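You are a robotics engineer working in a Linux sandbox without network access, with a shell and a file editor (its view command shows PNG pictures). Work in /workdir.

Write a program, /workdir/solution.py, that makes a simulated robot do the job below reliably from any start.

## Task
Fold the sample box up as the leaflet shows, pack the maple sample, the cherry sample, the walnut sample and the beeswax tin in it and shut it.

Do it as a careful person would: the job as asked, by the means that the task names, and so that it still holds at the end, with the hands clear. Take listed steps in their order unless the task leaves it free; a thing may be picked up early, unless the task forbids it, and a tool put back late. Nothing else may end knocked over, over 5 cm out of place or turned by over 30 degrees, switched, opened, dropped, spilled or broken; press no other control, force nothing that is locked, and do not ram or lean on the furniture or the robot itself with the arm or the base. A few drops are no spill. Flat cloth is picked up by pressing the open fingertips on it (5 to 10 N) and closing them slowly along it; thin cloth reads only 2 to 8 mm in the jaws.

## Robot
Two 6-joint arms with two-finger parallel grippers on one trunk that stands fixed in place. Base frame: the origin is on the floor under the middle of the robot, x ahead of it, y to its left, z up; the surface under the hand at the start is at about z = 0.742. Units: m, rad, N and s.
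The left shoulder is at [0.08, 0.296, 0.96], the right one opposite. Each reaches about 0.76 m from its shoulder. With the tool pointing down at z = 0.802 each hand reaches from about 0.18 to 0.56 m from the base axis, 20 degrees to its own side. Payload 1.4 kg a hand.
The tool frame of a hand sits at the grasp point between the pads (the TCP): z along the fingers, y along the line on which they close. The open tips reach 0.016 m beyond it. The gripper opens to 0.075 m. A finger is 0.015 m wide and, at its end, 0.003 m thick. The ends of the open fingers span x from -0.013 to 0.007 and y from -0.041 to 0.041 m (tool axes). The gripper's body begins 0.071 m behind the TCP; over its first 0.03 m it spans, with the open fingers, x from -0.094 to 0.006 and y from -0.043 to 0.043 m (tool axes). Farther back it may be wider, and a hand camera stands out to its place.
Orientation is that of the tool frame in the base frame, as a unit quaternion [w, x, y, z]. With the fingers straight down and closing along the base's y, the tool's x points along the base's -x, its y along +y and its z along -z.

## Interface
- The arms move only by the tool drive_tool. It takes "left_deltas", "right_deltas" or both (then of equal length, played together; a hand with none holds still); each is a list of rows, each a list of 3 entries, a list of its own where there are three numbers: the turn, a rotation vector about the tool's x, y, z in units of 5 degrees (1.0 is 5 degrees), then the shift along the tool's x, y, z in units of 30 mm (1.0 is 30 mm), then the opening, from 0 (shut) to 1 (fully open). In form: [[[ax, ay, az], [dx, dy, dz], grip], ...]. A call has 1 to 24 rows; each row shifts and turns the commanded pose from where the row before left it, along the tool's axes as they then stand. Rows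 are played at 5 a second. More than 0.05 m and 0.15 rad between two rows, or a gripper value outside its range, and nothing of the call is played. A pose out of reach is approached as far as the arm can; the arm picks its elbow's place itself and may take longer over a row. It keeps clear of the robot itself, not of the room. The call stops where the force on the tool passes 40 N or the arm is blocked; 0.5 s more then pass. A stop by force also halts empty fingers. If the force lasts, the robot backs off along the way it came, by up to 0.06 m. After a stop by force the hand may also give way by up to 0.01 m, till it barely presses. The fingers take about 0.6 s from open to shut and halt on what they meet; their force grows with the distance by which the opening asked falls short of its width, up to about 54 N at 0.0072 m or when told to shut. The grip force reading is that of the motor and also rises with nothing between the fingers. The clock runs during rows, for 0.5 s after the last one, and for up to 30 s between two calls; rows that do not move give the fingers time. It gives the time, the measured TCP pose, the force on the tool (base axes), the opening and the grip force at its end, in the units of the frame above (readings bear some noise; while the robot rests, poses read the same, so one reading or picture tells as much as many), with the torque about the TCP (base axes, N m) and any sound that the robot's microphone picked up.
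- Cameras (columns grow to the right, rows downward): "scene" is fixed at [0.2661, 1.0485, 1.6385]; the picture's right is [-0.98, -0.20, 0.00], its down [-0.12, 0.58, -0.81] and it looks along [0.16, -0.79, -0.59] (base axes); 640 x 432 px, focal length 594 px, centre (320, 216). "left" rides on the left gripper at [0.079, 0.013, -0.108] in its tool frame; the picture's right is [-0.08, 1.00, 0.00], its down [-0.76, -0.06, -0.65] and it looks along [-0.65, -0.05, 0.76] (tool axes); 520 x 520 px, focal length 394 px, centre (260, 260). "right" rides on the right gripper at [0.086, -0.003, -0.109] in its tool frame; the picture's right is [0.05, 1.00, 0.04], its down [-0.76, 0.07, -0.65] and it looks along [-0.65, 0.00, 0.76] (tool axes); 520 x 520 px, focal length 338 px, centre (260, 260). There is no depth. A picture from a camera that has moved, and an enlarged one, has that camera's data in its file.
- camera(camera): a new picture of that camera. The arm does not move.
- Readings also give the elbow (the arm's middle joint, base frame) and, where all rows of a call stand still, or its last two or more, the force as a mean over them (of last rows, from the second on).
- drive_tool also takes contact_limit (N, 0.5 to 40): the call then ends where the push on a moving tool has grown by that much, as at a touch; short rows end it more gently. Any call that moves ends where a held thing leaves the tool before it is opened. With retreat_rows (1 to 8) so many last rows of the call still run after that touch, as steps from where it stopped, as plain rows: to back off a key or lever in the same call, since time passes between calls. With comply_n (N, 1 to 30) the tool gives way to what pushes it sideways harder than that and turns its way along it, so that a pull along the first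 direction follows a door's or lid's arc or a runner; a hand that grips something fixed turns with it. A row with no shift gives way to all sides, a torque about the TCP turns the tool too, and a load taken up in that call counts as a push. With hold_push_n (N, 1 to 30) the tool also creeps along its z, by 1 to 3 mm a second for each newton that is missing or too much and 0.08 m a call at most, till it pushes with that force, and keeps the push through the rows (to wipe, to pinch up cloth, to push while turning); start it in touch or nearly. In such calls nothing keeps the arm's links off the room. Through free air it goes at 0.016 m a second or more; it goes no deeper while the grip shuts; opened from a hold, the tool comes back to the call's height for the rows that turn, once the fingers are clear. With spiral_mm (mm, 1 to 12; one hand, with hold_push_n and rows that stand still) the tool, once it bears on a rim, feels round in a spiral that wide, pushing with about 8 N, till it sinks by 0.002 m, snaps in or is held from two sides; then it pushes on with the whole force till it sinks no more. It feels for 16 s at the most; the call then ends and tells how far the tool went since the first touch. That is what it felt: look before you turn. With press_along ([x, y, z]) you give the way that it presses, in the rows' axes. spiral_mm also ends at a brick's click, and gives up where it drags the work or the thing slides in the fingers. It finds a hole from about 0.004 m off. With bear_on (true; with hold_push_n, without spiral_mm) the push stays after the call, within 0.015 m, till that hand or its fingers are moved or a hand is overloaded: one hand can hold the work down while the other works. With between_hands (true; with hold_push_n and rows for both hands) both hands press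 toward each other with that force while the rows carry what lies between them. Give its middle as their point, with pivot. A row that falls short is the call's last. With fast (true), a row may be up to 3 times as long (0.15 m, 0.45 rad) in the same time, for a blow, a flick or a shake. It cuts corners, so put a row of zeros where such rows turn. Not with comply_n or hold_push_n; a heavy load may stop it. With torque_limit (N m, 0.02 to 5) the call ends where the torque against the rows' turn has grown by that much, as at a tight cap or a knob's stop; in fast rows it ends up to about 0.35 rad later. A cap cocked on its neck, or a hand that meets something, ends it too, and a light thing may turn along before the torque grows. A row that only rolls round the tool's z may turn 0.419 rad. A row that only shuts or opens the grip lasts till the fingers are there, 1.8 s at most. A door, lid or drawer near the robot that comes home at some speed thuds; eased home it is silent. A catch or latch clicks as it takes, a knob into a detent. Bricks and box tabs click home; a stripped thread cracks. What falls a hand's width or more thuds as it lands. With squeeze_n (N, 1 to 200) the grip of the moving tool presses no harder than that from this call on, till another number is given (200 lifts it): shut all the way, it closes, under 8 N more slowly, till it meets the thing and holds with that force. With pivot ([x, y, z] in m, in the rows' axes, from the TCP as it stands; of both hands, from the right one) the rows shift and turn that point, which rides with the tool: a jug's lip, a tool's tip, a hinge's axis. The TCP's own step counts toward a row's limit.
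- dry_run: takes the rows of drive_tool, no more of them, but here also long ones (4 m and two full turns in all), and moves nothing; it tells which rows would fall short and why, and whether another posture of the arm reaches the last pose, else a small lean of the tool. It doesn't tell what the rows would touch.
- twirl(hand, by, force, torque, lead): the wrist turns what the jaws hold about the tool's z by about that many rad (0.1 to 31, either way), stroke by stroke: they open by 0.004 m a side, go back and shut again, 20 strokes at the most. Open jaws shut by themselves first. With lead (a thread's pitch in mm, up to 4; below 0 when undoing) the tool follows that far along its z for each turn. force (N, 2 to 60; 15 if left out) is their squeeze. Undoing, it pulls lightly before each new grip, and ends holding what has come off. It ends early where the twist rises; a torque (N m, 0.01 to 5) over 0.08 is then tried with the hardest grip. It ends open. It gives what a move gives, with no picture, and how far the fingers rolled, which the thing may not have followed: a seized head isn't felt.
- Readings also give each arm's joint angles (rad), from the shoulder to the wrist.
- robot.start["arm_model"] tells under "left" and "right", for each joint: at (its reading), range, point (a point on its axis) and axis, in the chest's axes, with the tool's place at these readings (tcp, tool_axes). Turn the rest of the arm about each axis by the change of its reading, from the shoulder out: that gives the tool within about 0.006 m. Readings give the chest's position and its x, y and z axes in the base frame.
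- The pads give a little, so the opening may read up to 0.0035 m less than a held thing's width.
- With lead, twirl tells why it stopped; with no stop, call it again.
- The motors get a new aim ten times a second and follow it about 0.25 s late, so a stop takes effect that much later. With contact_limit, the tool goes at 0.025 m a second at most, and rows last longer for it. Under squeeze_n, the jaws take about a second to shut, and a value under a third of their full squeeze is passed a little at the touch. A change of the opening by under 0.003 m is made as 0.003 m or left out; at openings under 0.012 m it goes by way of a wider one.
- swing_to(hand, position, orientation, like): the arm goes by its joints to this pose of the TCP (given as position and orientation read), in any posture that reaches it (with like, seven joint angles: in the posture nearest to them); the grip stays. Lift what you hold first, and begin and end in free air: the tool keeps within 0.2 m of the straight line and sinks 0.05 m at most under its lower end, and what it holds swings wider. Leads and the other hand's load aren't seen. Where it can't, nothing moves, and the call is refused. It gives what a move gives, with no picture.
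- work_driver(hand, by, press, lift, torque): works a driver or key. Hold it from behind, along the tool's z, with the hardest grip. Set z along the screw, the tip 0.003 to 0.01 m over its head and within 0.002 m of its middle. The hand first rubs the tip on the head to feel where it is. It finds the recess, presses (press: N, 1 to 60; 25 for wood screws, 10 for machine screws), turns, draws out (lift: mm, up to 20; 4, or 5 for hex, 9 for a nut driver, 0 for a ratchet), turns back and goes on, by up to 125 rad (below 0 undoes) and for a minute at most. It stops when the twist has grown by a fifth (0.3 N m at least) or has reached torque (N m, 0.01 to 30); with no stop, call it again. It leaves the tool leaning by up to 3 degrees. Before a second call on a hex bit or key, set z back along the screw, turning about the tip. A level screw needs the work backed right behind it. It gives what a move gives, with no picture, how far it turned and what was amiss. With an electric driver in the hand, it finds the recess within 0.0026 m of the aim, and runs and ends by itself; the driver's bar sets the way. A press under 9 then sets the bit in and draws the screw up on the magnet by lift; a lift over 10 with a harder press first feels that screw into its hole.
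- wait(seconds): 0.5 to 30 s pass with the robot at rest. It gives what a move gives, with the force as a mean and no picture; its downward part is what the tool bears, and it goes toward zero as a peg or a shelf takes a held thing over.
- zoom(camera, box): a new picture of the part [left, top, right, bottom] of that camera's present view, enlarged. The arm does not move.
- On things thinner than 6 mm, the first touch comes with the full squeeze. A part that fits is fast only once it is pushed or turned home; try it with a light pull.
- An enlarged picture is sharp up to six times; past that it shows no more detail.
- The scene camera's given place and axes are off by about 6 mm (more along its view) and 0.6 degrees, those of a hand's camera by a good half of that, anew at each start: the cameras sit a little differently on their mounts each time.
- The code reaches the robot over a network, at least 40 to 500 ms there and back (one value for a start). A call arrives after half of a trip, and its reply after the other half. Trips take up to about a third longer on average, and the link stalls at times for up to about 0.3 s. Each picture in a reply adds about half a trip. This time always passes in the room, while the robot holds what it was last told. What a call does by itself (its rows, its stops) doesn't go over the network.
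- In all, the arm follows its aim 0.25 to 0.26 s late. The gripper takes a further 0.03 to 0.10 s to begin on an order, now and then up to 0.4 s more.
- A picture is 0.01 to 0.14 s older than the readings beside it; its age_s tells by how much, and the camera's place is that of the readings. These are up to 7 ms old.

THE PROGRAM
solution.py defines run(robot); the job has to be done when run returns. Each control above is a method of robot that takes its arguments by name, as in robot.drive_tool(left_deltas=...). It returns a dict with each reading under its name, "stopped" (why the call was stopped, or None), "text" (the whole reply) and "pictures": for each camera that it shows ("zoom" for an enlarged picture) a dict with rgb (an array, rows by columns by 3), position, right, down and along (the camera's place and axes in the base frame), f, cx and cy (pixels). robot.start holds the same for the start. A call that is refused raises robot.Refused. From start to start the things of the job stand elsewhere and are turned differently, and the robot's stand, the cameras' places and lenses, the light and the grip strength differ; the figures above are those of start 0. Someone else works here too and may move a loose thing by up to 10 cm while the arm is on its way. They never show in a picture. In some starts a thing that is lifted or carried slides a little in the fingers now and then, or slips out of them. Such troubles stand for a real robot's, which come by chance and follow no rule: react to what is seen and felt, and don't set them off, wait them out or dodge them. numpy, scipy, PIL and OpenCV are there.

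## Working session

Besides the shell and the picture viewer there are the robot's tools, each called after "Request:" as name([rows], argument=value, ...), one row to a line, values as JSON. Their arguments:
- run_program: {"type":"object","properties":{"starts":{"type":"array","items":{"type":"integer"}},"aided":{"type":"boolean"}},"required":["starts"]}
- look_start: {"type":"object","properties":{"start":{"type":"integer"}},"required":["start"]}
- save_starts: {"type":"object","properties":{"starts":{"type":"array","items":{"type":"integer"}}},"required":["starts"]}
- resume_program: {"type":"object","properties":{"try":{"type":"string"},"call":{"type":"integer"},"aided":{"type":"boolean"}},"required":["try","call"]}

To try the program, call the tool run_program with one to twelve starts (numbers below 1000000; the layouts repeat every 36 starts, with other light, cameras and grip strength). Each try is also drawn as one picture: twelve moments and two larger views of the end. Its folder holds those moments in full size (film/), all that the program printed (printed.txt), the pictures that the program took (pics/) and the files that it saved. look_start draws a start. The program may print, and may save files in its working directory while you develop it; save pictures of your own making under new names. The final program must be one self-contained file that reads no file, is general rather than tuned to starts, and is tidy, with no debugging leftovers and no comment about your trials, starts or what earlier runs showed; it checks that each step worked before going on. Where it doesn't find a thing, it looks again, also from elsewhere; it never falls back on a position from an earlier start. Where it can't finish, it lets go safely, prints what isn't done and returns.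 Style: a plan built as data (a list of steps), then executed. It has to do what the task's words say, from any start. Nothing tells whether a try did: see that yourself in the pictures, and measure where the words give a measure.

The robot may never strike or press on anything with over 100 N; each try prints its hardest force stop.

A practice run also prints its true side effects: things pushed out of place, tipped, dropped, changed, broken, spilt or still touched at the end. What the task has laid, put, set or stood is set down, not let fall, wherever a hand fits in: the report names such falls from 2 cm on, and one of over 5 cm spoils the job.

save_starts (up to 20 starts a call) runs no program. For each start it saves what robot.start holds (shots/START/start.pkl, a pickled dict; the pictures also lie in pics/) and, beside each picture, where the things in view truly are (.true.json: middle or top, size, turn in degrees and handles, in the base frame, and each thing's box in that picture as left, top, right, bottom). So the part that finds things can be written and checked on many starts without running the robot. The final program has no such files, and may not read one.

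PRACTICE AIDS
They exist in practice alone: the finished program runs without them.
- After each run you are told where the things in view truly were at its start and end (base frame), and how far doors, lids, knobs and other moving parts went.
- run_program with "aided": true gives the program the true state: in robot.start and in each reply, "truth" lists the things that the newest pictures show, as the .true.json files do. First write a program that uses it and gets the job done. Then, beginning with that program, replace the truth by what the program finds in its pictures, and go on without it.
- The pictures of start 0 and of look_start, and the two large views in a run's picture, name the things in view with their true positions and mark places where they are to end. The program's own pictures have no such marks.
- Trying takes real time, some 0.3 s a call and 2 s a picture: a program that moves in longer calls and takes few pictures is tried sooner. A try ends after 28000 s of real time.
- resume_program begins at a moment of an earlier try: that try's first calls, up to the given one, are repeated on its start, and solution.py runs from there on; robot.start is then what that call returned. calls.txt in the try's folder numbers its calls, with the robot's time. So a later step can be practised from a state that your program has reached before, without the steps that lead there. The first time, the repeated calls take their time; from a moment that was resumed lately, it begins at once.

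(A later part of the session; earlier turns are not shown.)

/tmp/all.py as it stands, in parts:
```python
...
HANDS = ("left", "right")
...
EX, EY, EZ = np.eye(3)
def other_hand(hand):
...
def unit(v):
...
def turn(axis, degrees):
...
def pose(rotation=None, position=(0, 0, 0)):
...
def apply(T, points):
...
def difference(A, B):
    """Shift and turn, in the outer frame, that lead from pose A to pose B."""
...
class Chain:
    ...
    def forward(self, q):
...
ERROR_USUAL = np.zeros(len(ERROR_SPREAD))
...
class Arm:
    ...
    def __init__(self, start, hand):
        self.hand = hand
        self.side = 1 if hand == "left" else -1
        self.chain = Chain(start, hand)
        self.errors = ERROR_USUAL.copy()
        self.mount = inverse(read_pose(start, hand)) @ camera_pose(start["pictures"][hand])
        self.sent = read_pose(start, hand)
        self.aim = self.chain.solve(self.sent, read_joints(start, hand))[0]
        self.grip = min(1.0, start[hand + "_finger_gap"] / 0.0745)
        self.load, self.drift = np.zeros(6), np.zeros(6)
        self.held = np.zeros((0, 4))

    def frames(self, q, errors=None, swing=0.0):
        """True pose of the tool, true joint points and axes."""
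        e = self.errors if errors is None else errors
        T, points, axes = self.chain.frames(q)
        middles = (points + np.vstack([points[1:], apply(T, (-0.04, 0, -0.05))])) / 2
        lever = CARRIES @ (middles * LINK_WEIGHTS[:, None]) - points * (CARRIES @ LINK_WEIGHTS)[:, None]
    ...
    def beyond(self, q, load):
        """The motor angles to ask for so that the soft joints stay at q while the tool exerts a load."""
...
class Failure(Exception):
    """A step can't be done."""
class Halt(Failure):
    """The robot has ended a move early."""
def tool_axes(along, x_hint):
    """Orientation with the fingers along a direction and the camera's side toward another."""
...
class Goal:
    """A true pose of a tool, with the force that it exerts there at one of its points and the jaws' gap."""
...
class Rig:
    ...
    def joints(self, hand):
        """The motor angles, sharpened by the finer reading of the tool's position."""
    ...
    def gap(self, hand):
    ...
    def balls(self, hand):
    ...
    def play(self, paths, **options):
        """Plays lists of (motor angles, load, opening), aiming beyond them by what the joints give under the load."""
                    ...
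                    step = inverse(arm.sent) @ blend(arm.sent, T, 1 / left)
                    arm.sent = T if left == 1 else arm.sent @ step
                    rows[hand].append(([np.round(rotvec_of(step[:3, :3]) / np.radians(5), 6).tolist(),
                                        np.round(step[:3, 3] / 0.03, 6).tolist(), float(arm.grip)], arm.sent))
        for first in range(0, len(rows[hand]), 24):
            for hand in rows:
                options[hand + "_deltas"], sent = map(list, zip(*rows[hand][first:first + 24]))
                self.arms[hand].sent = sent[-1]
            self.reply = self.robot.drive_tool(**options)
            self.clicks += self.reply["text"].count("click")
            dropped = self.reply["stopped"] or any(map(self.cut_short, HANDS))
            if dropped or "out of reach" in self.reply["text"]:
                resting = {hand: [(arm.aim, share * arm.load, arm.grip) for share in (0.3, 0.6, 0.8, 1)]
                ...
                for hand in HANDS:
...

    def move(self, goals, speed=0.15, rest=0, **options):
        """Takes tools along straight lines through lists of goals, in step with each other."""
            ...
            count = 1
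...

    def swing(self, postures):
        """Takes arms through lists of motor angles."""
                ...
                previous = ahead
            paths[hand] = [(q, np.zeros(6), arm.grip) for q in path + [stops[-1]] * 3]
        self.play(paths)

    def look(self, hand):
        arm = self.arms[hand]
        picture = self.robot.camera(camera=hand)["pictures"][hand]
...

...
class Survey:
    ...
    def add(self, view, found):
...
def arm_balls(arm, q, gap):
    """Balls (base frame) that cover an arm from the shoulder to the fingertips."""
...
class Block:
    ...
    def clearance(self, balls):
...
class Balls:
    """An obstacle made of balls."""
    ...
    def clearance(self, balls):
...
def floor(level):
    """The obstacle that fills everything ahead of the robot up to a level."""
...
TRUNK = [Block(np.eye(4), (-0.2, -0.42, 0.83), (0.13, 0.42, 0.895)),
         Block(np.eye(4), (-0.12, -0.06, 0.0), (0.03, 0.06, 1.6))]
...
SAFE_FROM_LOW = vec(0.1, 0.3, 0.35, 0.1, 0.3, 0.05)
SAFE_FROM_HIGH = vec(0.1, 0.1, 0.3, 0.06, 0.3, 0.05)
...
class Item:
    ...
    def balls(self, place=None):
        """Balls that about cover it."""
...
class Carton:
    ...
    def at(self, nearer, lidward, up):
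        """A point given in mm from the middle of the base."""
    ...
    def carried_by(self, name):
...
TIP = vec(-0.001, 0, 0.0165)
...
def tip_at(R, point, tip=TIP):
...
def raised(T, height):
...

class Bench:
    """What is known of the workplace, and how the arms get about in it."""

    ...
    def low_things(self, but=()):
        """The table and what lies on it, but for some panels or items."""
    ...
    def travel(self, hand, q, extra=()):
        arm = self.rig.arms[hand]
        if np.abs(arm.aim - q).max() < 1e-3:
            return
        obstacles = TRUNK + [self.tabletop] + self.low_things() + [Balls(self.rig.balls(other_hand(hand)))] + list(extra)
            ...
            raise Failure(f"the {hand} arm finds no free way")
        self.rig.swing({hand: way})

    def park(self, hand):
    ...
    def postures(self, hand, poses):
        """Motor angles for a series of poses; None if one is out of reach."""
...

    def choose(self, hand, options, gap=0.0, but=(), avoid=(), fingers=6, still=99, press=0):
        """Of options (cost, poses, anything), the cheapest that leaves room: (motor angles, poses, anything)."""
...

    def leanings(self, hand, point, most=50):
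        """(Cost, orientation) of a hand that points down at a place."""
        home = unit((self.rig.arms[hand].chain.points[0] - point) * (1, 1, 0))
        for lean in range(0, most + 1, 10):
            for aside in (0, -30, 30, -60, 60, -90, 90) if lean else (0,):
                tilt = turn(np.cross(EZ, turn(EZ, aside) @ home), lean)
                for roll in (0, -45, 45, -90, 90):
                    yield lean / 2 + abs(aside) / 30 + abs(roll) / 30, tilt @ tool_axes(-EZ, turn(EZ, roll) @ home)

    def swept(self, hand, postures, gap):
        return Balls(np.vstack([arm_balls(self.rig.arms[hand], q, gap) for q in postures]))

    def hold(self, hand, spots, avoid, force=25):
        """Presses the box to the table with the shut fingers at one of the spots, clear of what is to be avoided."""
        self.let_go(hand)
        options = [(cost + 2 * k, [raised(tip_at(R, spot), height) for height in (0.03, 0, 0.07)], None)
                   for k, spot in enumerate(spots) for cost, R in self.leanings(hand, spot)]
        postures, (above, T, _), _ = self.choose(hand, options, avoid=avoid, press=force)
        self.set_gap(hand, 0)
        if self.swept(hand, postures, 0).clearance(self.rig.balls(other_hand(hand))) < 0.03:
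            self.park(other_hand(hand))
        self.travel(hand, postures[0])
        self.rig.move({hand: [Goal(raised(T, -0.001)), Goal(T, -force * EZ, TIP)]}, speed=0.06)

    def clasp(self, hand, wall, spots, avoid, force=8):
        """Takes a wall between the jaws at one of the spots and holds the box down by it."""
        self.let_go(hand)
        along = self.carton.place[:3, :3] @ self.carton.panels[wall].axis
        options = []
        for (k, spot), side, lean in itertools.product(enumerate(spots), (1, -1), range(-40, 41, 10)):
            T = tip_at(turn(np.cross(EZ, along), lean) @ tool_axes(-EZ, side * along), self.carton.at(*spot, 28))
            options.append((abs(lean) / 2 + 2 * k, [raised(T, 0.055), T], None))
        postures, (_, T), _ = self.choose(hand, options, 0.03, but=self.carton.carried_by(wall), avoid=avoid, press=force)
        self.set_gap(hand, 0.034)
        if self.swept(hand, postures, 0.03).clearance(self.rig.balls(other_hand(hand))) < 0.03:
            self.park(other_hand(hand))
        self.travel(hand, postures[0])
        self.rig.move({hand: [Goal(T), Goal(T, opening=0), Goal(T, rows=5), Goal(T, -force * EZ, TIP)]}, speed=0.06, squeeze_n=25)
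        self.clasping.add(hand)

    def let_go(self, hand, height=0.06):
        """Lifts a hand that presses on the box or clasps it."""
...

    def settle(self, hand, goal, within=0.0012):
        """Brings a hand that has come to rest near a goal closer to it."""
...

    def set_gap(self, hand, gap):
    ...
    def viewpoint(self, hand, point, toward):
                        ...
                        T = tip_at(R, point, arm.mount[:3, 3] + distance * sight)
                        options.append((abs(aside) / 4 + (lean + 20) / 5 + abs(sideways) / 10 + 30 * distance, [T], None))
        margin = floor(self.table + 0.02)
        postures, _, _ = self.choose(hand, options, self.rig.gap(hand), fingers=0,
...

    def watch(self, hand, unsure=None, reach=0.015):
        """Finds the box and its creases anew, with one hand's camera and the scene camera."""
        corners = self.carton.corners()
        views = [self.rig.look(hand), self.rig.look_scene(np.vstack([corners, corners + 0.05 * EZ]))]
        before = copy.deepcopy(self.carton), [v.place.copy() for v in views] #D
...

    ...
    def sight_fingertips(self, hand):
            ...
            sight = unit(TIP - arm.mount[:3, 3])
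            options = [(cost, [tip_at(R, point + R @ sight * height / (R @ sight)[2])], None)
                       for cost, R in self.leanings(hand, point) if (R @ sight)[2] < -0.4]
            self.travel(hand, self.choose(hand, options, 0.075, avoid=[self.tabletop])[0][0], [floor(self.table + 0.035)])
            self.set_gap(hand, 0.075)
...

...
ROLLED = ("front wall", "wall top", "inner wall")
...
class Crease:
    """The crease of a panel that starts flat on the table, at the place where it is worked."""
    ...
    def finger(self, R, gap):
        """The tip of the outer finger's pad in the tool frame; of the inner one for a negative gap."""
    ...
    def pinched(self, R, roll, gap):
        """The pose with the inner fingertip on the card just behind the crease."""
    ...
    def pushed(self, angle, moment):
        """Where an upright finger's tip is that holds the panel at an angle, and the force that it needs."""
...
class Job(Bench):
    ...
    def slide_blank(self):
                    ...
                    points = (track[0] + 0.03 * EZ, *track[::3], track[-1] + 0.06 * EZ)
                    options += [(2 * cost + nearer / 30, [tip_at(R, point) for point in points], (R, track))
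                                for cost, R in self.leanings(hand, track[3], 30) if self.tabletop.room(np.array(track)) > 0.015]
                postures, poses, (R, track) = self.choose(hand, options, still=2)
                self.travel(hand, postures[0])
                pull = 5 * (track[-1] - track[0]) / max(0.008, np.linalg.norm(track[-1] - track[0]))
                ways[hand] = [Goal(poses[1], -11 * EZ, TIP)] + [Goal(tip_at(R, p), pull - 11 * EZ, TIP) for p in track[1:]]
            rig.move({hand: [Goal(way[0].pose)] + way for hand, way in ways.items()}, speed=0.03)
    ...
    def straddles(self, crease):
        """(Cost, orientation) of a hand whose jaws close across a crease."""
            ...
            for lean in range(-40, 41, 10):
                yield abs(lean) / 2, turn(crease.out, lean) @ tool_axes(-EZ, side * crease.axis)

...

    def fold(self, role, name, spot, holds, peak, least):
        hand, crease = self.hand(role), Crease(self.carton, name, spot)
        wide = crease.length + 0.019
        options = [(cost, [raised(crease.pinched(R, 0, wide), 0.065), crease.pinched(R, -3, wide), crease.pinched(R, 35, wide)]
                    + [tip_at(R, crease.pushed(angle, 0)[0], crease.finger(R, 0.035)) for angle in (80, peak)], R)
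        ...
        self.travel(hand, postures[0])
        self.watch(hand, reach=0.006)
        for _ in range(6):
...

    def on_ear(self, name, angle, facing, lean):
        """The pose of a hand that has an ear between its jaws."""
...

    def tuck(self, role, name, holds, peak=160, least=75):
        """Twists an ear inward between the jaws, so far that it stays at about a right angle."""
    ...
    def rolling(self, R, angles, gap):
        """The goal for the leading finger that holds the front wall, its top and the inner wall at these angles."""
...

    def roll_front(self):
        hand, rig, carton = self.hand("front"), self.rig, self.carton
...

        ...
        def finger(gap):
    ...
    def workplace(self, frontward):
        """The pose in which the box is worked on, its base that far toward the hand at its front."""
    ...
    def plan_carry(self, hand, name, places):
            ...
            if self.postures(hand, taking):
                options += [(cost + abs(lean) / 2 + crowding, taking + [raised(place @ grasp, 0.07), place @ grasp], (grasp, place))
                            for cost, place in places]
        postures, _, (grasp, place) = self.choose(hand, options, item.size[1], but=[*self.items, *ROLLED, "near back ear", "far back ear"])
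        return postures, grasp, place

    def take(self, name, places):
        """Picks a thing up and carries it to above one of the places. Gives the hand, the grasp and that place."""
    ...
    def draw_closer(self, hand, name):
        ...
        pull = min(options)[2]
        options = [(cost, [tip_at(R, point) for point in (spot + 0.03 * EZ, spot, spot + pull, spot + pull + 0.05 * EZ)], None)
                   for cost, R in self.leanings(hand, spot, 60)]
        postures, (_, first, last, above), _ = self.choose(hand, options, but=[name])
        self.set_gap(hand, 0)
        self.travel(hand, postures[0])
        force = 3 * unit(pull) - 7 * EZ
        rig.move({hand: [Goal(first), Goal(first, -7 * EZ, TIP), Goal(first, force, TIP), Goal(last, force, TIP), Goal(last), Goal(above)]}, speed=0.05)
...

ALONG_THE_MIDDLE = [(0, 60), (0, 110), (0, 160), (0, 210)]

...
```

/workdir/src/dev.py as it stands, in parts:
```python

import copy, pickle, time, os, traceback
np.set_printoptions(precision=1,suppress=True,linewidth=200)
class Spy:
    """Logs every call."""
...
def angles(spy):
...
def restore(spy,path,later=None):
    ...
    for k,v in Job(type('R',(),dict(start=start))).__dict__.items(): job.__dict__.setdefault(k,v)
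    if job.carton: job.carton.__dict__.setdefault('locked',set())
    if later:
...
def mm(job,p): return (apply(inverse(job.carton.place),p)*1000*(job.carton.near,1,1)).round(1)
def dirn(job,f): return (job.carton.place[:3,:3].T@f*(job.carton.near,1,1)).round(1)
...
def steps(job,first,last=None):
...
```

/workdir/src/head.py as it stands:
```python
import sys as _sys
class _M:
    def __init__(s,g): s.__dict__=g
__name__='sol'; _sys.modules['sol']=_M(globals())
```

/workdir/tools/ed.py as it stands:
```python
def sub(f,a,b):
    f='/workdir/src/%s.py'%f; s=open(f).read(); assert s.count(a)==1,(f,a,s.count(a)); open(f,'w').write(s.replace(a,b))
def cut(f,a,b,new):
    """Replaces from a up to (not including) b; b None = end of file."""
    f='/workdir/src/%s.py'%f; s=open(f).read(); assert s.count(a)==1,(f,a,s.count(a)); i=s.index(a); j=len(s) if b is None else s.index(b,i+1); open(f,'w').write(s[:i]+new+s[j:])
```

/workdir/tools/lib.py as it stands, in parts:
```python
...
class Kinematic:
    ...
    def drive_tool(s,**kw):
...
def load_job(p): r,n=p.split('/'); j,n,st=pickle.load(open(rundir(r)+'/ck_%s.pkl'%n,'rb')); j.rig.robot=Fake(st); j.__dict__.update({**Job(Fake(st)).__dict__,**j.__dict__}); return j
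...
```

```bash
cd /workdir && cp -r src /tmp/src_old && python3 - <<'E'
exec(open('tools/ed.py').read())
sub('kin','import copy\n','import copy\nimport heapq\n')
cut('rig','''            self.reply = self.robot.drive_tool(**options)''','''    def move(self''','''            before = {hand: self.joints(hand) for hand in HANDS if hand not in paths}
            self.reply = self.robot.drive_tool(**options)
            self.clicks += self.reply["text"].count("click")
            if self.reply["stopped"] or any(map(self.cut_short, HANDS)):
                self.resume(before)
                raise Halt("an arm was stopped on its way")
            if "out of reach" in self.reply["text"]:
                for hand in paths:
                    self.arms[hand].restart(self.joints(hand))
                raise Halt("an arm has fallen short of its way")

    def resume(self, resting):
        """Takes up the commands after a stop, which drops them for both hands, so that a resting hand presses again."""
        self.reply, presses = self.robot.wait(seconds=1.0), {}
        for hand, arm in self.arms.items():
            if hand in resting and arm.load.any():
                presses[hand] = [(arm.aim, share * arm.load, arm.grip) for share in (0.3, 0.6, 0.8, 0.95)]
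            arm.restart(resting.get(hand, self.joints(hand)))
        if presses:
            self.play(presses)

    def anchor(self, hand):
        """Makes a command that is only roughly known exact again. The hand has to be in free air."""
        arm = self.arms[hand]
        if arm.adrift and not arm.load.any():
            try:
                self.reply = self.robot.swing_to(
                    hand=hand, position=arm.sent[:3, 3].tolist(), like=self.reply[hand + "_joint angles"],
                    orientation=np.roll(Rotation.from_matrix(arm.sent[:3, :3]).as_quat(), 1).tolist())
                arm.adrift = bool(self.reply["stopped"])
            except self.robot.Refused:
                pass
            if arm.adrift:
                arm.restart(self.joints(hand))

''')
sub('rig','''            paths[hand] = [(q, np.zeros(6), arm.grip) for q in path + [stops[-1]] * 3]
        self.play(paths)

    def look(self, hand):
''','''            paths[hand] = [(q, np.zeros(6), arm.grip) for q in path + [stops[-1]] * 3]
        self.play(paths)

    def look(self, hand):
''')
cut('rig','''    def swing(self, postures):''','''    def look(self''','''    def swing(self, hand, stops):
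        """Takes an arm through a list of motor angles."""
        arm, path = self.arms[hand], []
        fine = [a + (b - a) * share for a, b in zip([arm.aim] + stops, stops)
                for share in np.linspace(0, 1, 2 + int(np.abs(b - a).max() / 0.012))[1:]]
        T, q, previous = arm.sent, arm.aim, arm.aim
        for ahead in fine:
            step = difference(T, arm.chain.forward(ahead))
            if np.linalg.norm(step[:3]) > 0.046 or np.linalg.norm(step[3:]) > 0.14 or np.abs(ahead - q).max() > 0.17:
                path.append(previous)
                T, q = arm.chain.forward(previous), previous
            previous = ahead
        self.play({hand: [(q, np.zeros(6), arm.grip) for q in path + [stops[-1]] * 3]})

''')
sub('arm','''        self.held = np.zeros((0, 4))
''','''        self.held = np.zeros((0, 4))
        self.adrift = False

    def restart(self, q):
        """Takes these motor angles for the command, after the robot has set it by itself."""
        self.aim, self.sent, self.load, self.adrift = q, self.chain.forward(q), np.zeros(6), True
''')
sub('job','''        arm = self.rig.arms[hand]
        if np.abs(arm.aim''','''        arm = self.rig.arms[hand]
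        self.rig.anchor(hand)
        if np.abs(arm.aim''')
sub('job','self.rig.swing({hand: way})','self.rig.swing(hand, way)')
sub('job','''        corners = self.carton.corners()
''','''        self.rig.anchor(hand)
        corners = self.carton.corners()
''')
sub('job','''class Bench:''','''class Option:
    """A way for a hand to do something: what speaks against it, the poses that it passes, and any detail."""

    def __init__(self, cost, poses, detail=None):
        self.cost, self.poses, self.detail = cost, poses, detail
        self.postures = self.balls = None

    def __lt__(self, other):
        return self.cost < other.cost


class Bench:''')
cut('job','    def choose(self','    def leanings(','''    def feasible(self, hand, options, gap=0.0, but=(), avoid=(), fingers=6, still=99, press=0):
        """Yields the options that are in reach and leave room, the best first, with their postures and the space they take."""
        arm, ready = self.rig.arms[hand], []
        high, low = TRUNK + [self.tabletop], self.low_things(but)
        for option in sorted(options):
            while ready and ready[0].cost <= option.cost:
                yield heapq.heappop(ready)
            option.postures, spaces, room = self.postures(hand, option.poses), [], 1.0
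            for k, q in enumerate(option.postures or ()):
                spaces.append(arm_balls(arm, q, gap))
                room = min(room, np.min((q - arm.chain.low) / SAFE_FROM_LOW), np.min((arm.chain.high - q) / SAFE_FROM_HIGH),
                           *((thing.clearance(spaces[k]) - 0.008) / 0.025 for thing in high),
                           *((thing.clearance(spaces[k]) - 0.012) / 0.04 for thing in avoid),
                           *(thing.clearance(spaces[k][fingers:]) / 0.012 for thing in (low if k < still else low[:1])))
            if spaces and room > 0 and press:
                spaces.append(arm_balls(arm, arm.beyond(option.postures[1], Goal(option.poses[1], -press * EZ, TIP).load), gap))
                room = min(room, *((thing.clearance(spaces[-1]) - 0.008) / 0.025 for thing in [*TRUNK, *avoid]))
            if spaces and room > 0:
                option.cost += 40 * (1 - room) + 70 * max(0, 1.1 - min(q[2] for q in option.postures))
                option.balls = np.vstack(spaces)
                option.room = room #D
                heapq.heappush(ready, option)
        yield from sorted(ready)

    def choose(self, hand, options, *limits, **more):
        for option in self.feasible(hand, options, *limits, **more):
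            tell(self, hand, option) #D
            return option
        raise Failure(f"the {hand} hand has no room")

    def team(self, workers, holders):
        """The best pair of a working and a holding hand's options that keep clear of each other."""
        workers, best = list(itertools.islice(workers, 30)), (np.inf, None)
        for holder in holders if workers else ():
            if holder.cost + workers[0].cost >= best[0]:
                break
            for worker in workers:
                room = min(1, (Balls(worker.balls).clearance(holder.balls) - 0.008) / 0.025)
                if room > 0:
                    best = min(best, (holder.cost + worker.cost + 40 * (1 - room), (worker, holder)))
        if best[1] is None:
            raise Failure("the hands have no room to work together")
        tell(self, 'work', best[1][0]); tell(self, 'hold', best[1][1], 'apart %.0f total %.0f' % (1000 * Balls(best[1][0].balls).clearance(best[1][1].balls), best[0])) #D
        return best[1]

''')
cut('job','    def leanings(','    def let_go(','''    def leanings(self, hand, point, most=50):
        """(Cost, orientation) of a hand that points down at a place."""
        home = unit((self.rig.arms[hand].chain.points[0] - point) * (1, 1, 0))
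        for lean in range(0, most + 1, 10):
            for aside in (0, -30, 30, -60, 60, -90, 90) if lean else (0,):
                tilt = turn(np.cross(EZ, turn(EZ, aside) @ home), lean)
                for roll in (0, -45, 45, -90, 90):
                    yield lean ** 2 / 30 + abs(aside) / 30 + abs(roll) / 30, tilt @ tool_axes(-EZ, turn(EZ, roll) @ home)

    def approach(self, hand, option, gap):
        """Takes a hand to the first pose of an option; the other one makes way if it must."""
        self.set_gap(hand, gap)
        if Balls(option.balls).clearance(self.rig.balls(other_hand(hand))) < 0.03:
            self.park(other_hand(hand))
        self.travel(hand, option.postures[0])

    def hold(self, hand, spots, workers, force=25):
        """Presses the box to the table at one of the spots (cost, nearer, lidward). Gives the other hand's option that suits it."""
        options = [Option(cost + more, [tip_at(R, self.carton.at(*spot, up)) for up in (30, 1.5, 70)])
                   for cost, *spot in spots for more, R in self.leanings(hand, self.carton.at(*spot, 0), 40)]
        worker, holder = self.team(workers, self.feasible(hand, options, press=force))
        self.approach(hand, holder, 0)
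        T = holder.poses[1]
        self.rig.move({hand: [Goal(raised(T, -0.001)), Goal(T, -force * EZ, TIP)]}, speed=0.06)
        return worker

    def clasps(self, wall, spots):
        """(Cost, pose) of a hand that has a wall between its jaws at one of the spots."""
        along = self.carton.place[:3, :3] @ self.carton.panels[wall].axis
        for (cost, *spot), side, lean in itertools.product(spots, (1, -1), range(-40, 41, 10)):
            yield cost + lean ** 2 / 40, tip_at(turn(np.cross(EZ, along), lean) @ tool_axes(-EZ, side * along), self.carton.at(*spot, 28))

    def clasp(self, hand, option, force=8):
        """Takes a wall between the jaws and holds the box down by it."""
        self.approach(hand, option, 0.034)
        T = option.poses[1]
        self.rig.move({hand: [Goal(T), Goal(T, opening=0), Goal(T, rows=5), Goal(T, -force * EZ, TIP)]}, speed=0.06, squeeze_n=25)
        self.clasping.add(hand)

    def hold_by(self, hand, wall, spots, workers):
        """Holds the box by a wall at one of the spots. Gives the other hand's option that suits it."""
        options = [Option(cost, [raised(T, 0.055), T]) for cost, T in self.clasps(wall, spots)]
        worker, holder = self.team(workers, self.feasible(hand, options, 0.03, but=self.carton.carried_by(wall), press=8))
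        self.clasp(hand, holder)
        return worker

''')
sub('job','options.append((abs(aside) / 4 + (lean + 20) / 5 + abs(sideways) / 10 + 30 * distance, [T], None))','options.append(Option(abs(aside) / 4 + (lean + 20) / 5 + abs(sideways) / 10 + 30 * distance, [T]))')
cut('job','        margin = floor(self.table + 0.02)','    def watch','''        avoid = [Balls(self.rig.balls(other_hand(hand))), floor(self.table + 0.02)]
        self.travel(hand, self.choose(hand, options, self.rig.gap(hand), fingers=0, avoid=avoid).postures[0])

''')
sub('survey','[(cost, [tip_at(R, point + R @ sight * height / (R @ sight)[2])], None)','[Option(cost, [tip_at(R, point + R @ sight * height / (R @ sight)[2])])')
sub('survey','avoid=[self.tabletop])[0][0],','avoid=[self.tabletop]).postures[0],')
sub('fold','[(2 * cost + nearer / 30,','[Option(2 * cost + nearer / 30,')
sub('fold','''                postures, poses, (R, track) = self.choose(hand, options, still=2)
                self.travel(hand, postures[0])
''','''                option = self.choose(hand, options, still=2)
                self.travel(hand, option.postures[0])
                R, track = option.detail
''')
sub('fold','[Goal(poses[1], -11','[Goal(option.poses[1], -11')
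sub('fold','yield abs(lean) / 2, turn(crease.out','yield lean ** 2 / 30, turn(crease.out')
cut('fold','    def fold(self','        self.watch(hand, reach=0.006)','''    def fold(self, role, name, spots, holds, peak, least):
        """Folds a flat panel over to a peak angle, at one of the spots, so that it stays at the least angle or more."""
        hand, options = self.hand(role), []
        wide = self.carton.panels[name].length + 0.019
        for cost, *spot in spots:
            crease = Crease(self.carton, name, spot)
            options += [Option(cost + more, [raised(crease.pinched(R, 0, wide), 0.065), *(crease.pinched(R, roll, wide) for roll in (-3, 35)),
                                             *(tip_at(R, crease.pushed(angle, 0)[0], crease.finger(R, 0.035)) for angle in (80, peak))], (R, spot))
                        for more, R in self.straddles(crease)]
        self.free_hands()
        option = self.hold(other_hand(hand), holds, self.feasible(hand, options, wide, but=self.carton.carried_by(name)))
        R, spot = option.detail
        self.travel(hand, option.postures[0])
''')
cut('fold','    def tuck(self','        self.watch(hand, reach=0.006)','''    def tuck(self, role, name, holds, wall=None, peak=160, least=75):
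        """Twists an ear inward between the jaws, so far that it stays at about a right angle."""
        hand, rig, carton = self.hand(role), self.rig, self.carton
        side, start, options = carton.panels[name].parent, carton.angles[name], []
        for facing, first, last in itertools.product((1, -1), range(-30, 31, 15), range(-30, 31, 15)):
            def grasp(angle, facing=facing, leans=(first, last)):
                return self.on_ear(name, angle, facing, np.interp(angle, (0, 150), leans))
            poses = [raised(grasp(start), 0.05)] + [grasp(angle) for angle in np.linspace(start, peak + 3, 5)] + [raised(grasp(85), 0.05)]
            options.append(Option((abs(first) + abs(last) + abs(first - last)) / 4, poses, grasp))
        self.free_hands()
        workers = self.feasible(hand, options, 0.026, but=[name, side])
        option = self.hold_by(other_hand(hand), wall, holds, workers) if wall else self.hold(other_hand(hand), holds, workers)
        grasp = option.detail
        self.set_gap(hand, 0.04)
        self.travel(hand, option.postures[0])
''')
cut('fold','        options = [(cost, [raised(crease.pinched(R, 0, wide), 0.065), crease.pinched(R, -3','        self.watch(hand, reach=0.006)','''        options = [Option(cost, [raised(crease.pinched(R, 0, wide), 0.065), crease.pinched(R, -3, wide), crease.pinched(R, 35, wide)]
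                          + [self.rolling(R, angles, 0.045).pose for angles in ((45, 40, 5), (90, 60, 10), (90, 90, 80))], R)
                   for cost, R in self.straddles(crease)]
        self.free_hands()
        option = self.hold(other_hand(hand), holds, self.feasible(hand, options, wide, but=ROLLED))
        R = option.detail
        self.travel(hand, option.postures[0])
''')
sub('fold','def roll_front(self):','def roll_front(self, holds):')
sub('job','    def settle(','''    def free_hands(self):
        for hand in HANDS:
            self.let_go(hand)

    def settle(''')
sub('pack','''[(cost + abs(lean) / 2 + crowding,''','''[Option(cost + abs(lean) / 2 + crowding,''')
sub('pack','''        postures, _, (grasp, place) = self.choose(hand, options, item.size[1], but=[*self.items, *ROLLED, "near back ear", "far back ear"])
        return postures, grasp, place''','''        option = self.choose(hand, options, item.size[1], but=[*self.items, *ROLLED, "near back ear", "far back ear"])
        return option.postures, *option.detail''')
sub('pack','''[(cost, [tip_at(R, point) for point in (spot + 0.03 * EZ, spot, spot + pull, spot + pull + 0.05 * EZ)], None)''','''[Option(cost, [tip_at(R, point) for point in (spot + 0.03 * EZ, spot, spot + pull, spot + pull + 0.05 * EZ)])''')
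sub('pack','''        postures, (_, first, last, above), _ = self.choose(hand, options, but=[name])
        self.set_gap(hand, 0)
        self.travel(hand, postures[0])
''','''        option = self.choose(hand, options, but=[name])
        self.approach(hand, option, 0)
        _, first, last, above = option.poses
''')
cut('plan','ALONG_THE_MIDDLE =',None,'''def spots(nearers, lidwards, best, per_cm=2.5):
    """Places on the box (cost, mm nearer, mm lidward), dearer with their distance from the best one."""
    return [(per_cm * np.hypot(u - best[0], v - best[1]) / 10, u, v) for u in nearers for v in lidwards]


ON_BASE = spots((-35, 0, 35), (15, 40, 60), (0, 0))
ON_LID = spots((-35, 0, 35), (155, 175, 200), (0, 210))
ALONG_MIDDLE = spots((0,), (50, 110, 160, 210), (0, 50), 0.4)
ALONG_SIDE = spots((0,), (-68, -45, -20), (0, 0), 1.5)
ALONG_WING = spots((0,), (235, 252), (0, 225), 1.5)
ALONG_FLAP = spots((-40, 0, 40), (300,), (0, 300), 1.5)

# Each step: what it does, the method that does it, and that method's arguments.
PLAN = [
    ("find the blank and the things to pack", Job.look_around),
    ("set the things to pack aside", Job.clear_bench),
    ("bring the blank within reach", Job.slide_blank),
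    ("measure the arms against the blank", Job.recalibrate),
    ("fold up the near side", Job.fold, "front", "near side", ALONG_SIDE, ON_BASE, 157, 80),
    ("fold up the far side", Job.fold, "front", "far side", ALONG_SIDE, ON_BASE, 166, 84),
    ("turn in the far front ear", Job.tuck, "front", "far front ear", ALONG_MIDDLE),
    ("turn in the near front ear", Job.tuck, "front", "near front ear", ALONG_MIDDLE),
    ("roll the front wall over the ears and lock it", Job.roll_front, ON_BASE),
    ("turn in the far back ear", Job.tuck, "lid", "far back ear", spots((96.5,), (-45, -20), (96.5, 0), 0.5), "near side"),
    ("turn in the near back ear", Job.tuck, "lid", "near back ear", spots((-96.5,), (-45, -20), (-96.5, 0), 0.5), "far side"),
    ("fold in the near wing", Job.fold, "lid", "near wing", ALONG_WING, ON_LID, 177, 88),
    ("fold in the far wing", Job.fold, "lid", "far wing", ALONG_WING, ON_LID, 177, 88),
    ("fold in the flap", Job.fold, "lid", "flap", ALONG_FLAP, ON_LID, 135, 62),
]
''')
E
cat >> src/dev.py <<'E'
def tell(job,what,o,more=''):
    T=o.poses[min(1,len(o.poses)-1)]; f=lambda v:'('+' '.join('%.0f'%x for x in v)+')'
    if job.carton: print('   %s cost %.0f room %.2f at %s lean %.0f z %s q %s q3>%.0f %s'%(what,o.cost,o.room,f(mm(job,apply(T,TIP))),np.degrees(np.arccos(min(1,-T[2,2]))),f(dirn(job,T[:3,2]*100)[:2]),f(np.degrees(o.postures[0])),np.degrees(min(q[2] for q in o.postures)),more))
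E
sed -i "s/    if job.carton: job.carton.__dict__.setdefault('locked',set())/    for a in job.rig.arms.values(): a.__dict__.setdefault('adrift',False)/" src/dev.py
cat > tools/plans.py <<'E'
exec(open('/workdir/tools/lib.py').read()); exec('def tell'+open('/workdir/src/dev.py').read().split('def tell')[1].split('\ndef ')[0])
class Stop(Exception): pass
def stop(*a,**k): raise Stop
STATES=[{'near side':88,'near front ear':-20,'near back ear':-20},{'far side':90,'far front ear':-37,'far back ear':-37},{'far front ear':82},{'near front ear':82},dict.fromkeys((*ROLLED,'far front ear','near front ear','near side'),90),{'far back ear':82},{'near back ear':82},{'near wing':97},{'far wing':97},{'flap':72}]
def staged(k,front,x=0.4,yaw=0):
    job=load_job('076/s3'); job.items={}
    for a in job.rig.arms.values(): a.errors=ERROR_USUAL.copy(); a.adrift=False
    job.carton.place=job.workplace(front); job.carton.place[0,3]=x; job.carton.place=job.carton.place@pose(turn(EZ,yaw))
    for s in STATES[:k]: job.carton.angles.update(s)
    job.approach=job.travel=stop; return job
def attempt(job,action,*args):
    t=time.time()
    try: action(job,*args)
    except Stop: pass
    except Failure as e: print('   FAIL',e)
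    return time.time()-t
if _name=='__main__' and len(sys.argv)>1:
  for k in eval(sys.argv[1]):
    words,action,*args=PLAN[k+4]
    for front in eval(sys.argv[2]):
        print(words,front); t=attempt(staged(k,*np.atleast_1d(front)),action,*args)
        if t>8: print('   %.0f s'%t)
E
python3 tools/plans.py 'range(5)' '[.07,.03]'
```

```text
fold up the near side 0.07
   work cost 17 room 0.92 at (122 -68 0) lean 10 z (-5 17) q (22 3 140 33 81 112) q3>107 
   hold cost 22 room 1.00 at (-0 60 2) lean 10 z (4 -17) q (35 54 68 53 81 38) q3>64 apart 36 total 39
   14 s
fold up the near side 0.03
   work cost 14 room 1.00 at (122 -68 0) lean 10 z (-5 17) q (44 14 123 36 83 -45) q3>89 
   hold cost 24 room 1.00 at (-35 60 2) lean 10 z (2 -17) q (29 54 67 53 81 38) q3>63 apart 30 total 42
   12 s
fold up the far side 0.07
   work cost 17 room 0.92 at (-122 -68 0) lean 10 z (5 17) q (11 50 68 59 80 101) q3>67 
   hold cost 24 room 1.00 at (35 60 2) lean 10 z (-12 -12) q (39 37 99 33 89 84) q3>96 apart 34 total 40
   12 s
fold up the far side 0.03
   work cost 17 room 0.92 at (-122 -68 0) lean 10 z (5 17) q (16 52 64 60 80 106) q3>63 
   hold cost 24 room 1.00 at (35 60 2) lean 10 z (-13 -12) q (35 32 107 29 89 84) q3>104 apart 35 total 41
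turn in the far front ear 0.07
   work cost 4 room 1.00 at (-122 -119 27) lean 2 z (-4 0) q (19 52 60 65 91 -71) q3>60 
   hold cost 6 room 1.00 at (-0 160 2) lean 0 z (-0 0) q (28 44 85 50 90 41) q3>82 apart 45 total 10
turn in the far front ear 0.03
   work cost 8 room 1.00 at (-122 -114 26) lean 15 z (-3 26) q (18 50 63 60 76 -71) q3>63 
   hold cost 6 room 1.00 at (-0 160 2) lean 0 z (-0 0) q (22 40 92 46 90 41) q3>89 apart 46 total 13
turn in the near front ear 0.07
   work cost 0 room 1.00 at (109 -108 27) lean 2 z (4 0) q (18 5 132 44 89 108) q3>105 
   hold cost 4 room 1.00 at (-0 160 2) lean 0 z (-0 0) q (32 46 81 52 90 -0) q3>77 apart 51 total 4
turn in the near front ear 0.03
   work cost 8 room 1.00 at (108 -103 29) lean 15 z (3 26) q (18 6 136 35 75 109) q3>94 
   hold cost 4 room 1.00 at (-0 160 2) lean 0 z (-0 0) q (27 42 88 48 90 -0) q3>85 apart 54 total 12
roll the front wall over the ears and lock it 0.07
   work cost 29 room 0.62 at (-0 -159 1) lean 20 z (-34 5) q (13 15 122 22 94 12) q3>109 
   hold cost 31 room 1.00 at (-0 60 2) lean 20 z (-25 -23) q (36 35 105 18 88 84) q3>102 apart 34 total 60
   10 s
roll the front wall over the ears and lock it 0.03
   work cost 29 room 0.62 at (-0 -159 1) lean 20 z (-34 5) q (19 18 119 24 97 18) q3>101 
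   hold cost 34 room 1.00 at (35 60 2) lean 20 z (-26 -23) q (34 27 120 12 87 83) q3>117 apart 41 total 62
   9 s
```

```bash
cd /workdir && python3 tools/plans.py 'range(5,10)' '[.10,.07,.03,-.01,-.05]' | grep -v ' s$'; cat > exp/a1.py <<'E'
def main(spy):
    job=restore(spy,'076/s3'); steps(job,4,9)
E
./mk a1
```

```text
turn in the far back ear 0.1
   FAIL the hands have no room to work together
turn in the far back ear 0.07
   work cost 56 room 1.00 at (-122 109 27) lean 30 z (-3 -50) q (24 53 59 52 64 -63) q3>36 
   hold cost 32 room 0.83 at (96 -45 28) lean 30 z (-0 50) q (28 6 131 27 64 -58) q3>131 apart 22 total 105
turn in the far back ear 0.03
   work cost 35 room 1.00 at (-122 114 26) lean 15 z (-3 -26) q (25 56 52 63 77 -65) q3>47 
   hold cost 32 room 0.83 at (96 -45 28) lean 30 z (-0 50) q (35 9 127 24 66 -51) q3>127 apart 30 total 71
turn in the far back ear -0.01
   work cost 21 room 1.00 at (-122 114 26) lean 15 z (-3 -26) q (20 51 60 60 77 -69) q3>58 
   hold cost 32 room 0.83 at (96 -45 28) lean 30 z (-0 50) q (41 14 122 23 68 -45) q3>122 apart 30 total 56
turn in the far back ear -0.05
   work cost 16 room 1.00 at (-122 119 27) lean 2 z (-4 0) q (21 54 56 67 91 -69) q3>56 
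   hold cost 12 room 1.00 at (96 -45 28) lean 20 z (-0 34) q (49 24 106 34 77 -39) q3>106 apart 21 total 48
turn in the near back ear 0.1
   FAIL the hands have no room to work together
turn in the near back ear 0.07
   FAIL the hands have no room to work together
turn in the near back ear 0.03
   work cost 52 room 0.46 at (108 99 32) lean 30 z (3 -50) q (23 10 139 19 62 117) q3>93 
   hold cost 12 room 1.00 at (-96 -45 28) lean 20 z (-0 34) q (25 49 63 58 72 -64) q3>63 apart 34 total 64
turn in the near back ear -0.01
   work cost 22 room 1.00 at (108 103 29) lean 15 z (3 -26) q (22 7 134 34 75 113) q3>107 
   hold cost 24 room 1.00 at (-96 -45 28) lean 20 z (-0 34) q (29 54 54 61 72 -59) q3>54 apart 44 total 46
turn in the near back ear -0.05
   work cost 8 room 1.00 at (109 108 27) lean 2 z (4 0) q (23 6 131 44 89 113) q3>111 
   hold cost 39 room 0.83 at (-96 -45 28) lean 30 z (-0 50) q (30 53 57 52 64 -56) q3>57 apart 47 total 46
fold in the near wing 0.1
   work cost 11 room 0.91 at (113 252 1) lean 10 z (-5 -17) q (18 4 139 33 80 108) q3>105 
   hold cost 32 room 1.00 at (-35 155 2) lean 20 z (-10 33) q (36 55 67 40 78 40) q3>64 apart 27 total 52
fold in the near wing 0.07
   work cost 34 room 1.00 at (113 252 2) lean 30 z (-4 -50) q (16 1 140 30 61 -72) q3>106 
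   hold cost 30 room 1.00 at (-0 155 2) lean 20 z (-7 34) q (41 54 69 40 78 39) q3>65 apart 36 total 64
fold in the near wing 0.03
   work cost 34 room 1.00 at (113 252 2) lean 30 z (-4 -50) q (6 0 140 35 60 -83) q3>106 
   hold cost 36 room 1.00 at (35 155 2) lean 20 z (-3 34) q (47 57 64 42 78 40) q3>60 apart 31 total 73
fold in the near wing -0.01
   work cost 34 room 1.00 at (113 252 2) lean 30 z (-4 -50) q (-4 2 139 41 60 -95) q3>105 
   hold cost 39 room 0.84 at (35 155 2) lean 20 z (-19 29) q (52 54 70 35 88 85) q3>67 apart 30 total 77
fold in the near wing -0.05
   work cost 34 room 1.00 at (113 252 2) lean 30 z (-4 -50) q (-14 5 136 47 61 -106) q3>103 
   hold cost 56 room 0.91 at (35 155 2) lean 20 z (-18 29) q (54 64 52 43 88 86) q3>47 apart 34 total 90
fold in the far wing 0.1
   work cost 34 room 1.00 at (-113 252 2) lean 30 z (4 -50) q (12 46 73 53 60 -77) q3>73 
   hold cost 24 room 1.00 at (35 155 2) lean 10 z (-3 17) q (42 46 85 41 84 83) q3>81 apart 34 total 58
fold in the far wing 0.07
   work cost 34 room 1.00 at (-113 252 2) lean 30 z (4 -50) q (8 45 74 55 60 -81) q3>74 
   hold cost 24 room 1.00 at (35 155 2) lean 10 z (-2 17) q (44 50 75 45 84 83) q3>72 apart 33 total 58
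fold in the far wing 0.03
   work cost 34 room 1.00 at (-113 252 2) lean 30 z (4 -50) q (3 45 74 58 60 -87) q3>74 
   hold cost 26 room 1.00 at (35 155 2) lean 10 z (-10 14) q (49 56 64 49 89 85) q3>60 apart 31 total 63
fold in the far wing -0.01
   work cost 17 room 1.00 at (-113 252 2) lean 20 z (5 -34) q (2 45 73 60 70 -88) q3>73 
   hold cost 39 room 0.84 at (35 155 2) lean 20 z (-19 29) q (52 54 70 35 88 85) q3>67 apart 29 total 62
fold in the far wing -0.05
   work cost 17 room 1.00 at (-113 252 2) lean 20 z (5 -34) q (-3 46 72 62 70 -93) q3>72 
   hold cost 50 room 1.00 at (35 155 2) lean 30 z (-44 24) q (59 56 68 28 105 87) q3>65 apart 41 total 68
fold in the flap 0.1
   work cost 24 room 0.39 at (-0 306 -0) lean 3 z (-0 -5) q (14 33 95 51 90 14) q3>77 
   hold cost 61 room 0.72 at (35 155 2) lean 30 z (-47 16) q (50 33 112 8 105 87) q3>109 apart 33 total 86
fold in the flap 0.07
   work cost 13 room 0.91 at (40 306 1) lean 10 z (17 -5) q (10 34 97 59 88 10) q3>84 
   hold cost 43 room 0.73 at (35 155 2) lean 20 z (-21 27) q (46 41 95 23 88 85) q3>92 apart 18 total 80
fold in the flap 0.03
   work cost 13 room 0.91 at (40 306 1) lean 10 z (17 -5) q (4 33 98 58 89 4) q3>90 
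   hold cost 53 room 0.93 at (35 155 2) lean 30 z (-46 21) q (55 42 95 16 105 87) q3>92 apart 26 total 77
fold in the flap -0.01
   work cost 13 room 0.91 at (40 306 1) lean 10 z (17 -5) q (-3 33 98 58 90 -2) q3>95 
   hold cost 50 room 1.00 at (35 155 2) lean 30 z (-45 22) q (57 48 83 21 105 87) q3>80 apart 27 total 73
fold in the flap -0.05
   work cost 13 room 0.91 at (40 306 1) lean 10 z (17 -5) q (-9 34 97 59 92 -8) q3>97 
   hold cost 50 room 1.00 at (35 155 2) lean 30 z (-44 24) q (59 56 68 28 105 87) q3>65 apart 28 total 72
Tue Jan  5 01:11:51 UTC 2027
```

Request:
resume_program(try="076_start39", call=164, aided=true)

```text
start 39: the program ran to its end; ended at 934 s after 202 calls; force stops 0; side effects: sample box is still touched; picture: runs/079_start39/film.png
truly, at the start (base frame, m): sample box middle [0.487, -0.193, 0.746], turned 19.0 degrees; maple sample middle [0.481, 0.333, 0.754], turned 123.0 degrees; sample box inside top [0.486, -0.191, 0.748], turned 19.0 degrees; cherry sample middle [0.578, 0.221, 0.754], turned -177.0 degrees; walnut sample middle [0.741, 0.145, 0.754], turned -32.0 degrees; beeswax tin middle [0.567, -0.548, 0.755], turned 15.0 degrees; sample box left side middle [0.371, -0.233, 0.746], turned to 0.0 degrees (shut 90.0, open 0.0); sample box left front ear middle [0.406, -0.335, 0.746], turned to -0.0 degrees (shut 90.0, open 0.0); sample box left back ear middle [0.336, -0.132, 0.746], turned to 0.0 degrees (shut 90.0, open 0.0); sample box front wall middle [0.522, -0.295, 0.746], turned to -0.0 degrees (shut 90.0, open 0.0); sample box back wall middle [0.452, -0.092, 0.746], turned to -0.0 degrees (shut 90.0, open 0.0); sample box wall top middle [0.531, -0.322, 0.746], turned to -0.0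 degrees (shut 90.0, open 0.0); sample box left lid wing middle [0.312, -0.029, 0.746], turned to 0.0 degrees (shut 90.0, open 0.0); sample box inner wall middle [0.54, -0.349, 0.746], turned to -0.0 degrees (shut 90.0, open 0.0); sample box lid middle [0.418, 0.005, 0.746], turned to 0.0 degrees (shut 90.0, open 0.0); sample box right side middle [0.602, -0.153, 0.746], turned to 0.0 degrees (shut 90.0, open 0.0)
truly, at the end (base frame, m): sample box middle [0.394, -0.072, 0.746], turned -3.0 degrees; maple sample middle [0.336, 0.431, 0.754], turned -180.0 degrees; sample box inside top [0.394, -0.07, 0.748], turned -3.0 degrees; cherry sample middle [0.346, 0.501, 0.754], turned 180.0 degrees; walnut sample middle [0.474, 0.433, 0.754], turned 1.0 degrees; beeswax tin middle [0.322, -0.375, 0.755], turned 16.0 degrees; sample box back wall middle [0.4, 0.036, 0.746], turned to 0.0 degrees (shut 90.0, open 0.0); sample box left back ear middle [0.29, 0.04, 0.77], turned to -17.1 degrees (shut 90.0, open 0.0); sample box left side middle [0.293, -0.066, 0.772], turned to 79.3 degrees (shut 90.0, open 0.0); sample box left front ear middle [0.317, -0.147, 0.777], turned to 88.2 degrees (shut 90.0, open 0.0); sample box right front ear middle [0.458, -0.158, 0.773], turned to 81.6 degrees (shut 90.0, open 0.0); sample box front wall middle [0.388, -0.179, 0.746], turned to 0.0 degrees (shut 90.0, open 0.0); sample box wall top middle [0.387, -0.208, 0.746], turned to -0.1 degrees (shut 90.0, open 0.0); sample box inner wall middle [0.385, -0.236, 0.746], turned to -0.0 degrees (shut 90.0, open 0.0); sample box lid middle [0.405, 0.137, 0.746], turned to -0.1 degrees (shut 90.0, open 0.0); sample box right side middle [0.492, -0.077, 0.772], turned to 87.3 degrees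 (shut 90.0, open 0.0)
truly, parts that move: sample box left side turns from 90 (shut) to 0 (open) degrees: 0 at the start, 0 to 149.3 on the way, 79.3 at the end; sample box left front ear turns from 90 (shut) to 0 (open) degrees: -0 at the start, -38 to 161.7 on the way, 88.2 at the end; sample box left back ear turns from 90 (shut) to 0 (open) degrees: 0 at the start, -37.9 to 0 on the way, -17.1 at the end; sample box front wall turns from 90 (shut) to 0 (open) degrees: -0 at the start, -0 to 0.9 on the way, 0 at the end; sample box back wall turns from 90 (shut) to 0 (open) degrees: -0 at the start, -1.2 to 0.1 on the way, 0 at the end; sample box wall top turns from 90 (shut) to 0 (open) degrees: -0 at the start, -0.3 to 0.2 on the way, -0.1 at the end; sample box left lid wing turns from 90 (shut) to 0 (open) degrees: 0 at the start, 0 to 0.7 on the way, 0.7 at the end; sample box inner wall turns from 90 (shut) to 0 (open) degrees: -0 at the start, -0 to 1.8 on the way, -0 at the end
32.7
   (171 s) lbe=-17.1 lfe=88.2 ls=79.3 rfe=81.6 rs=87.3 box [0.394, -0.072, 0.746] -3.0 tilt 0
```

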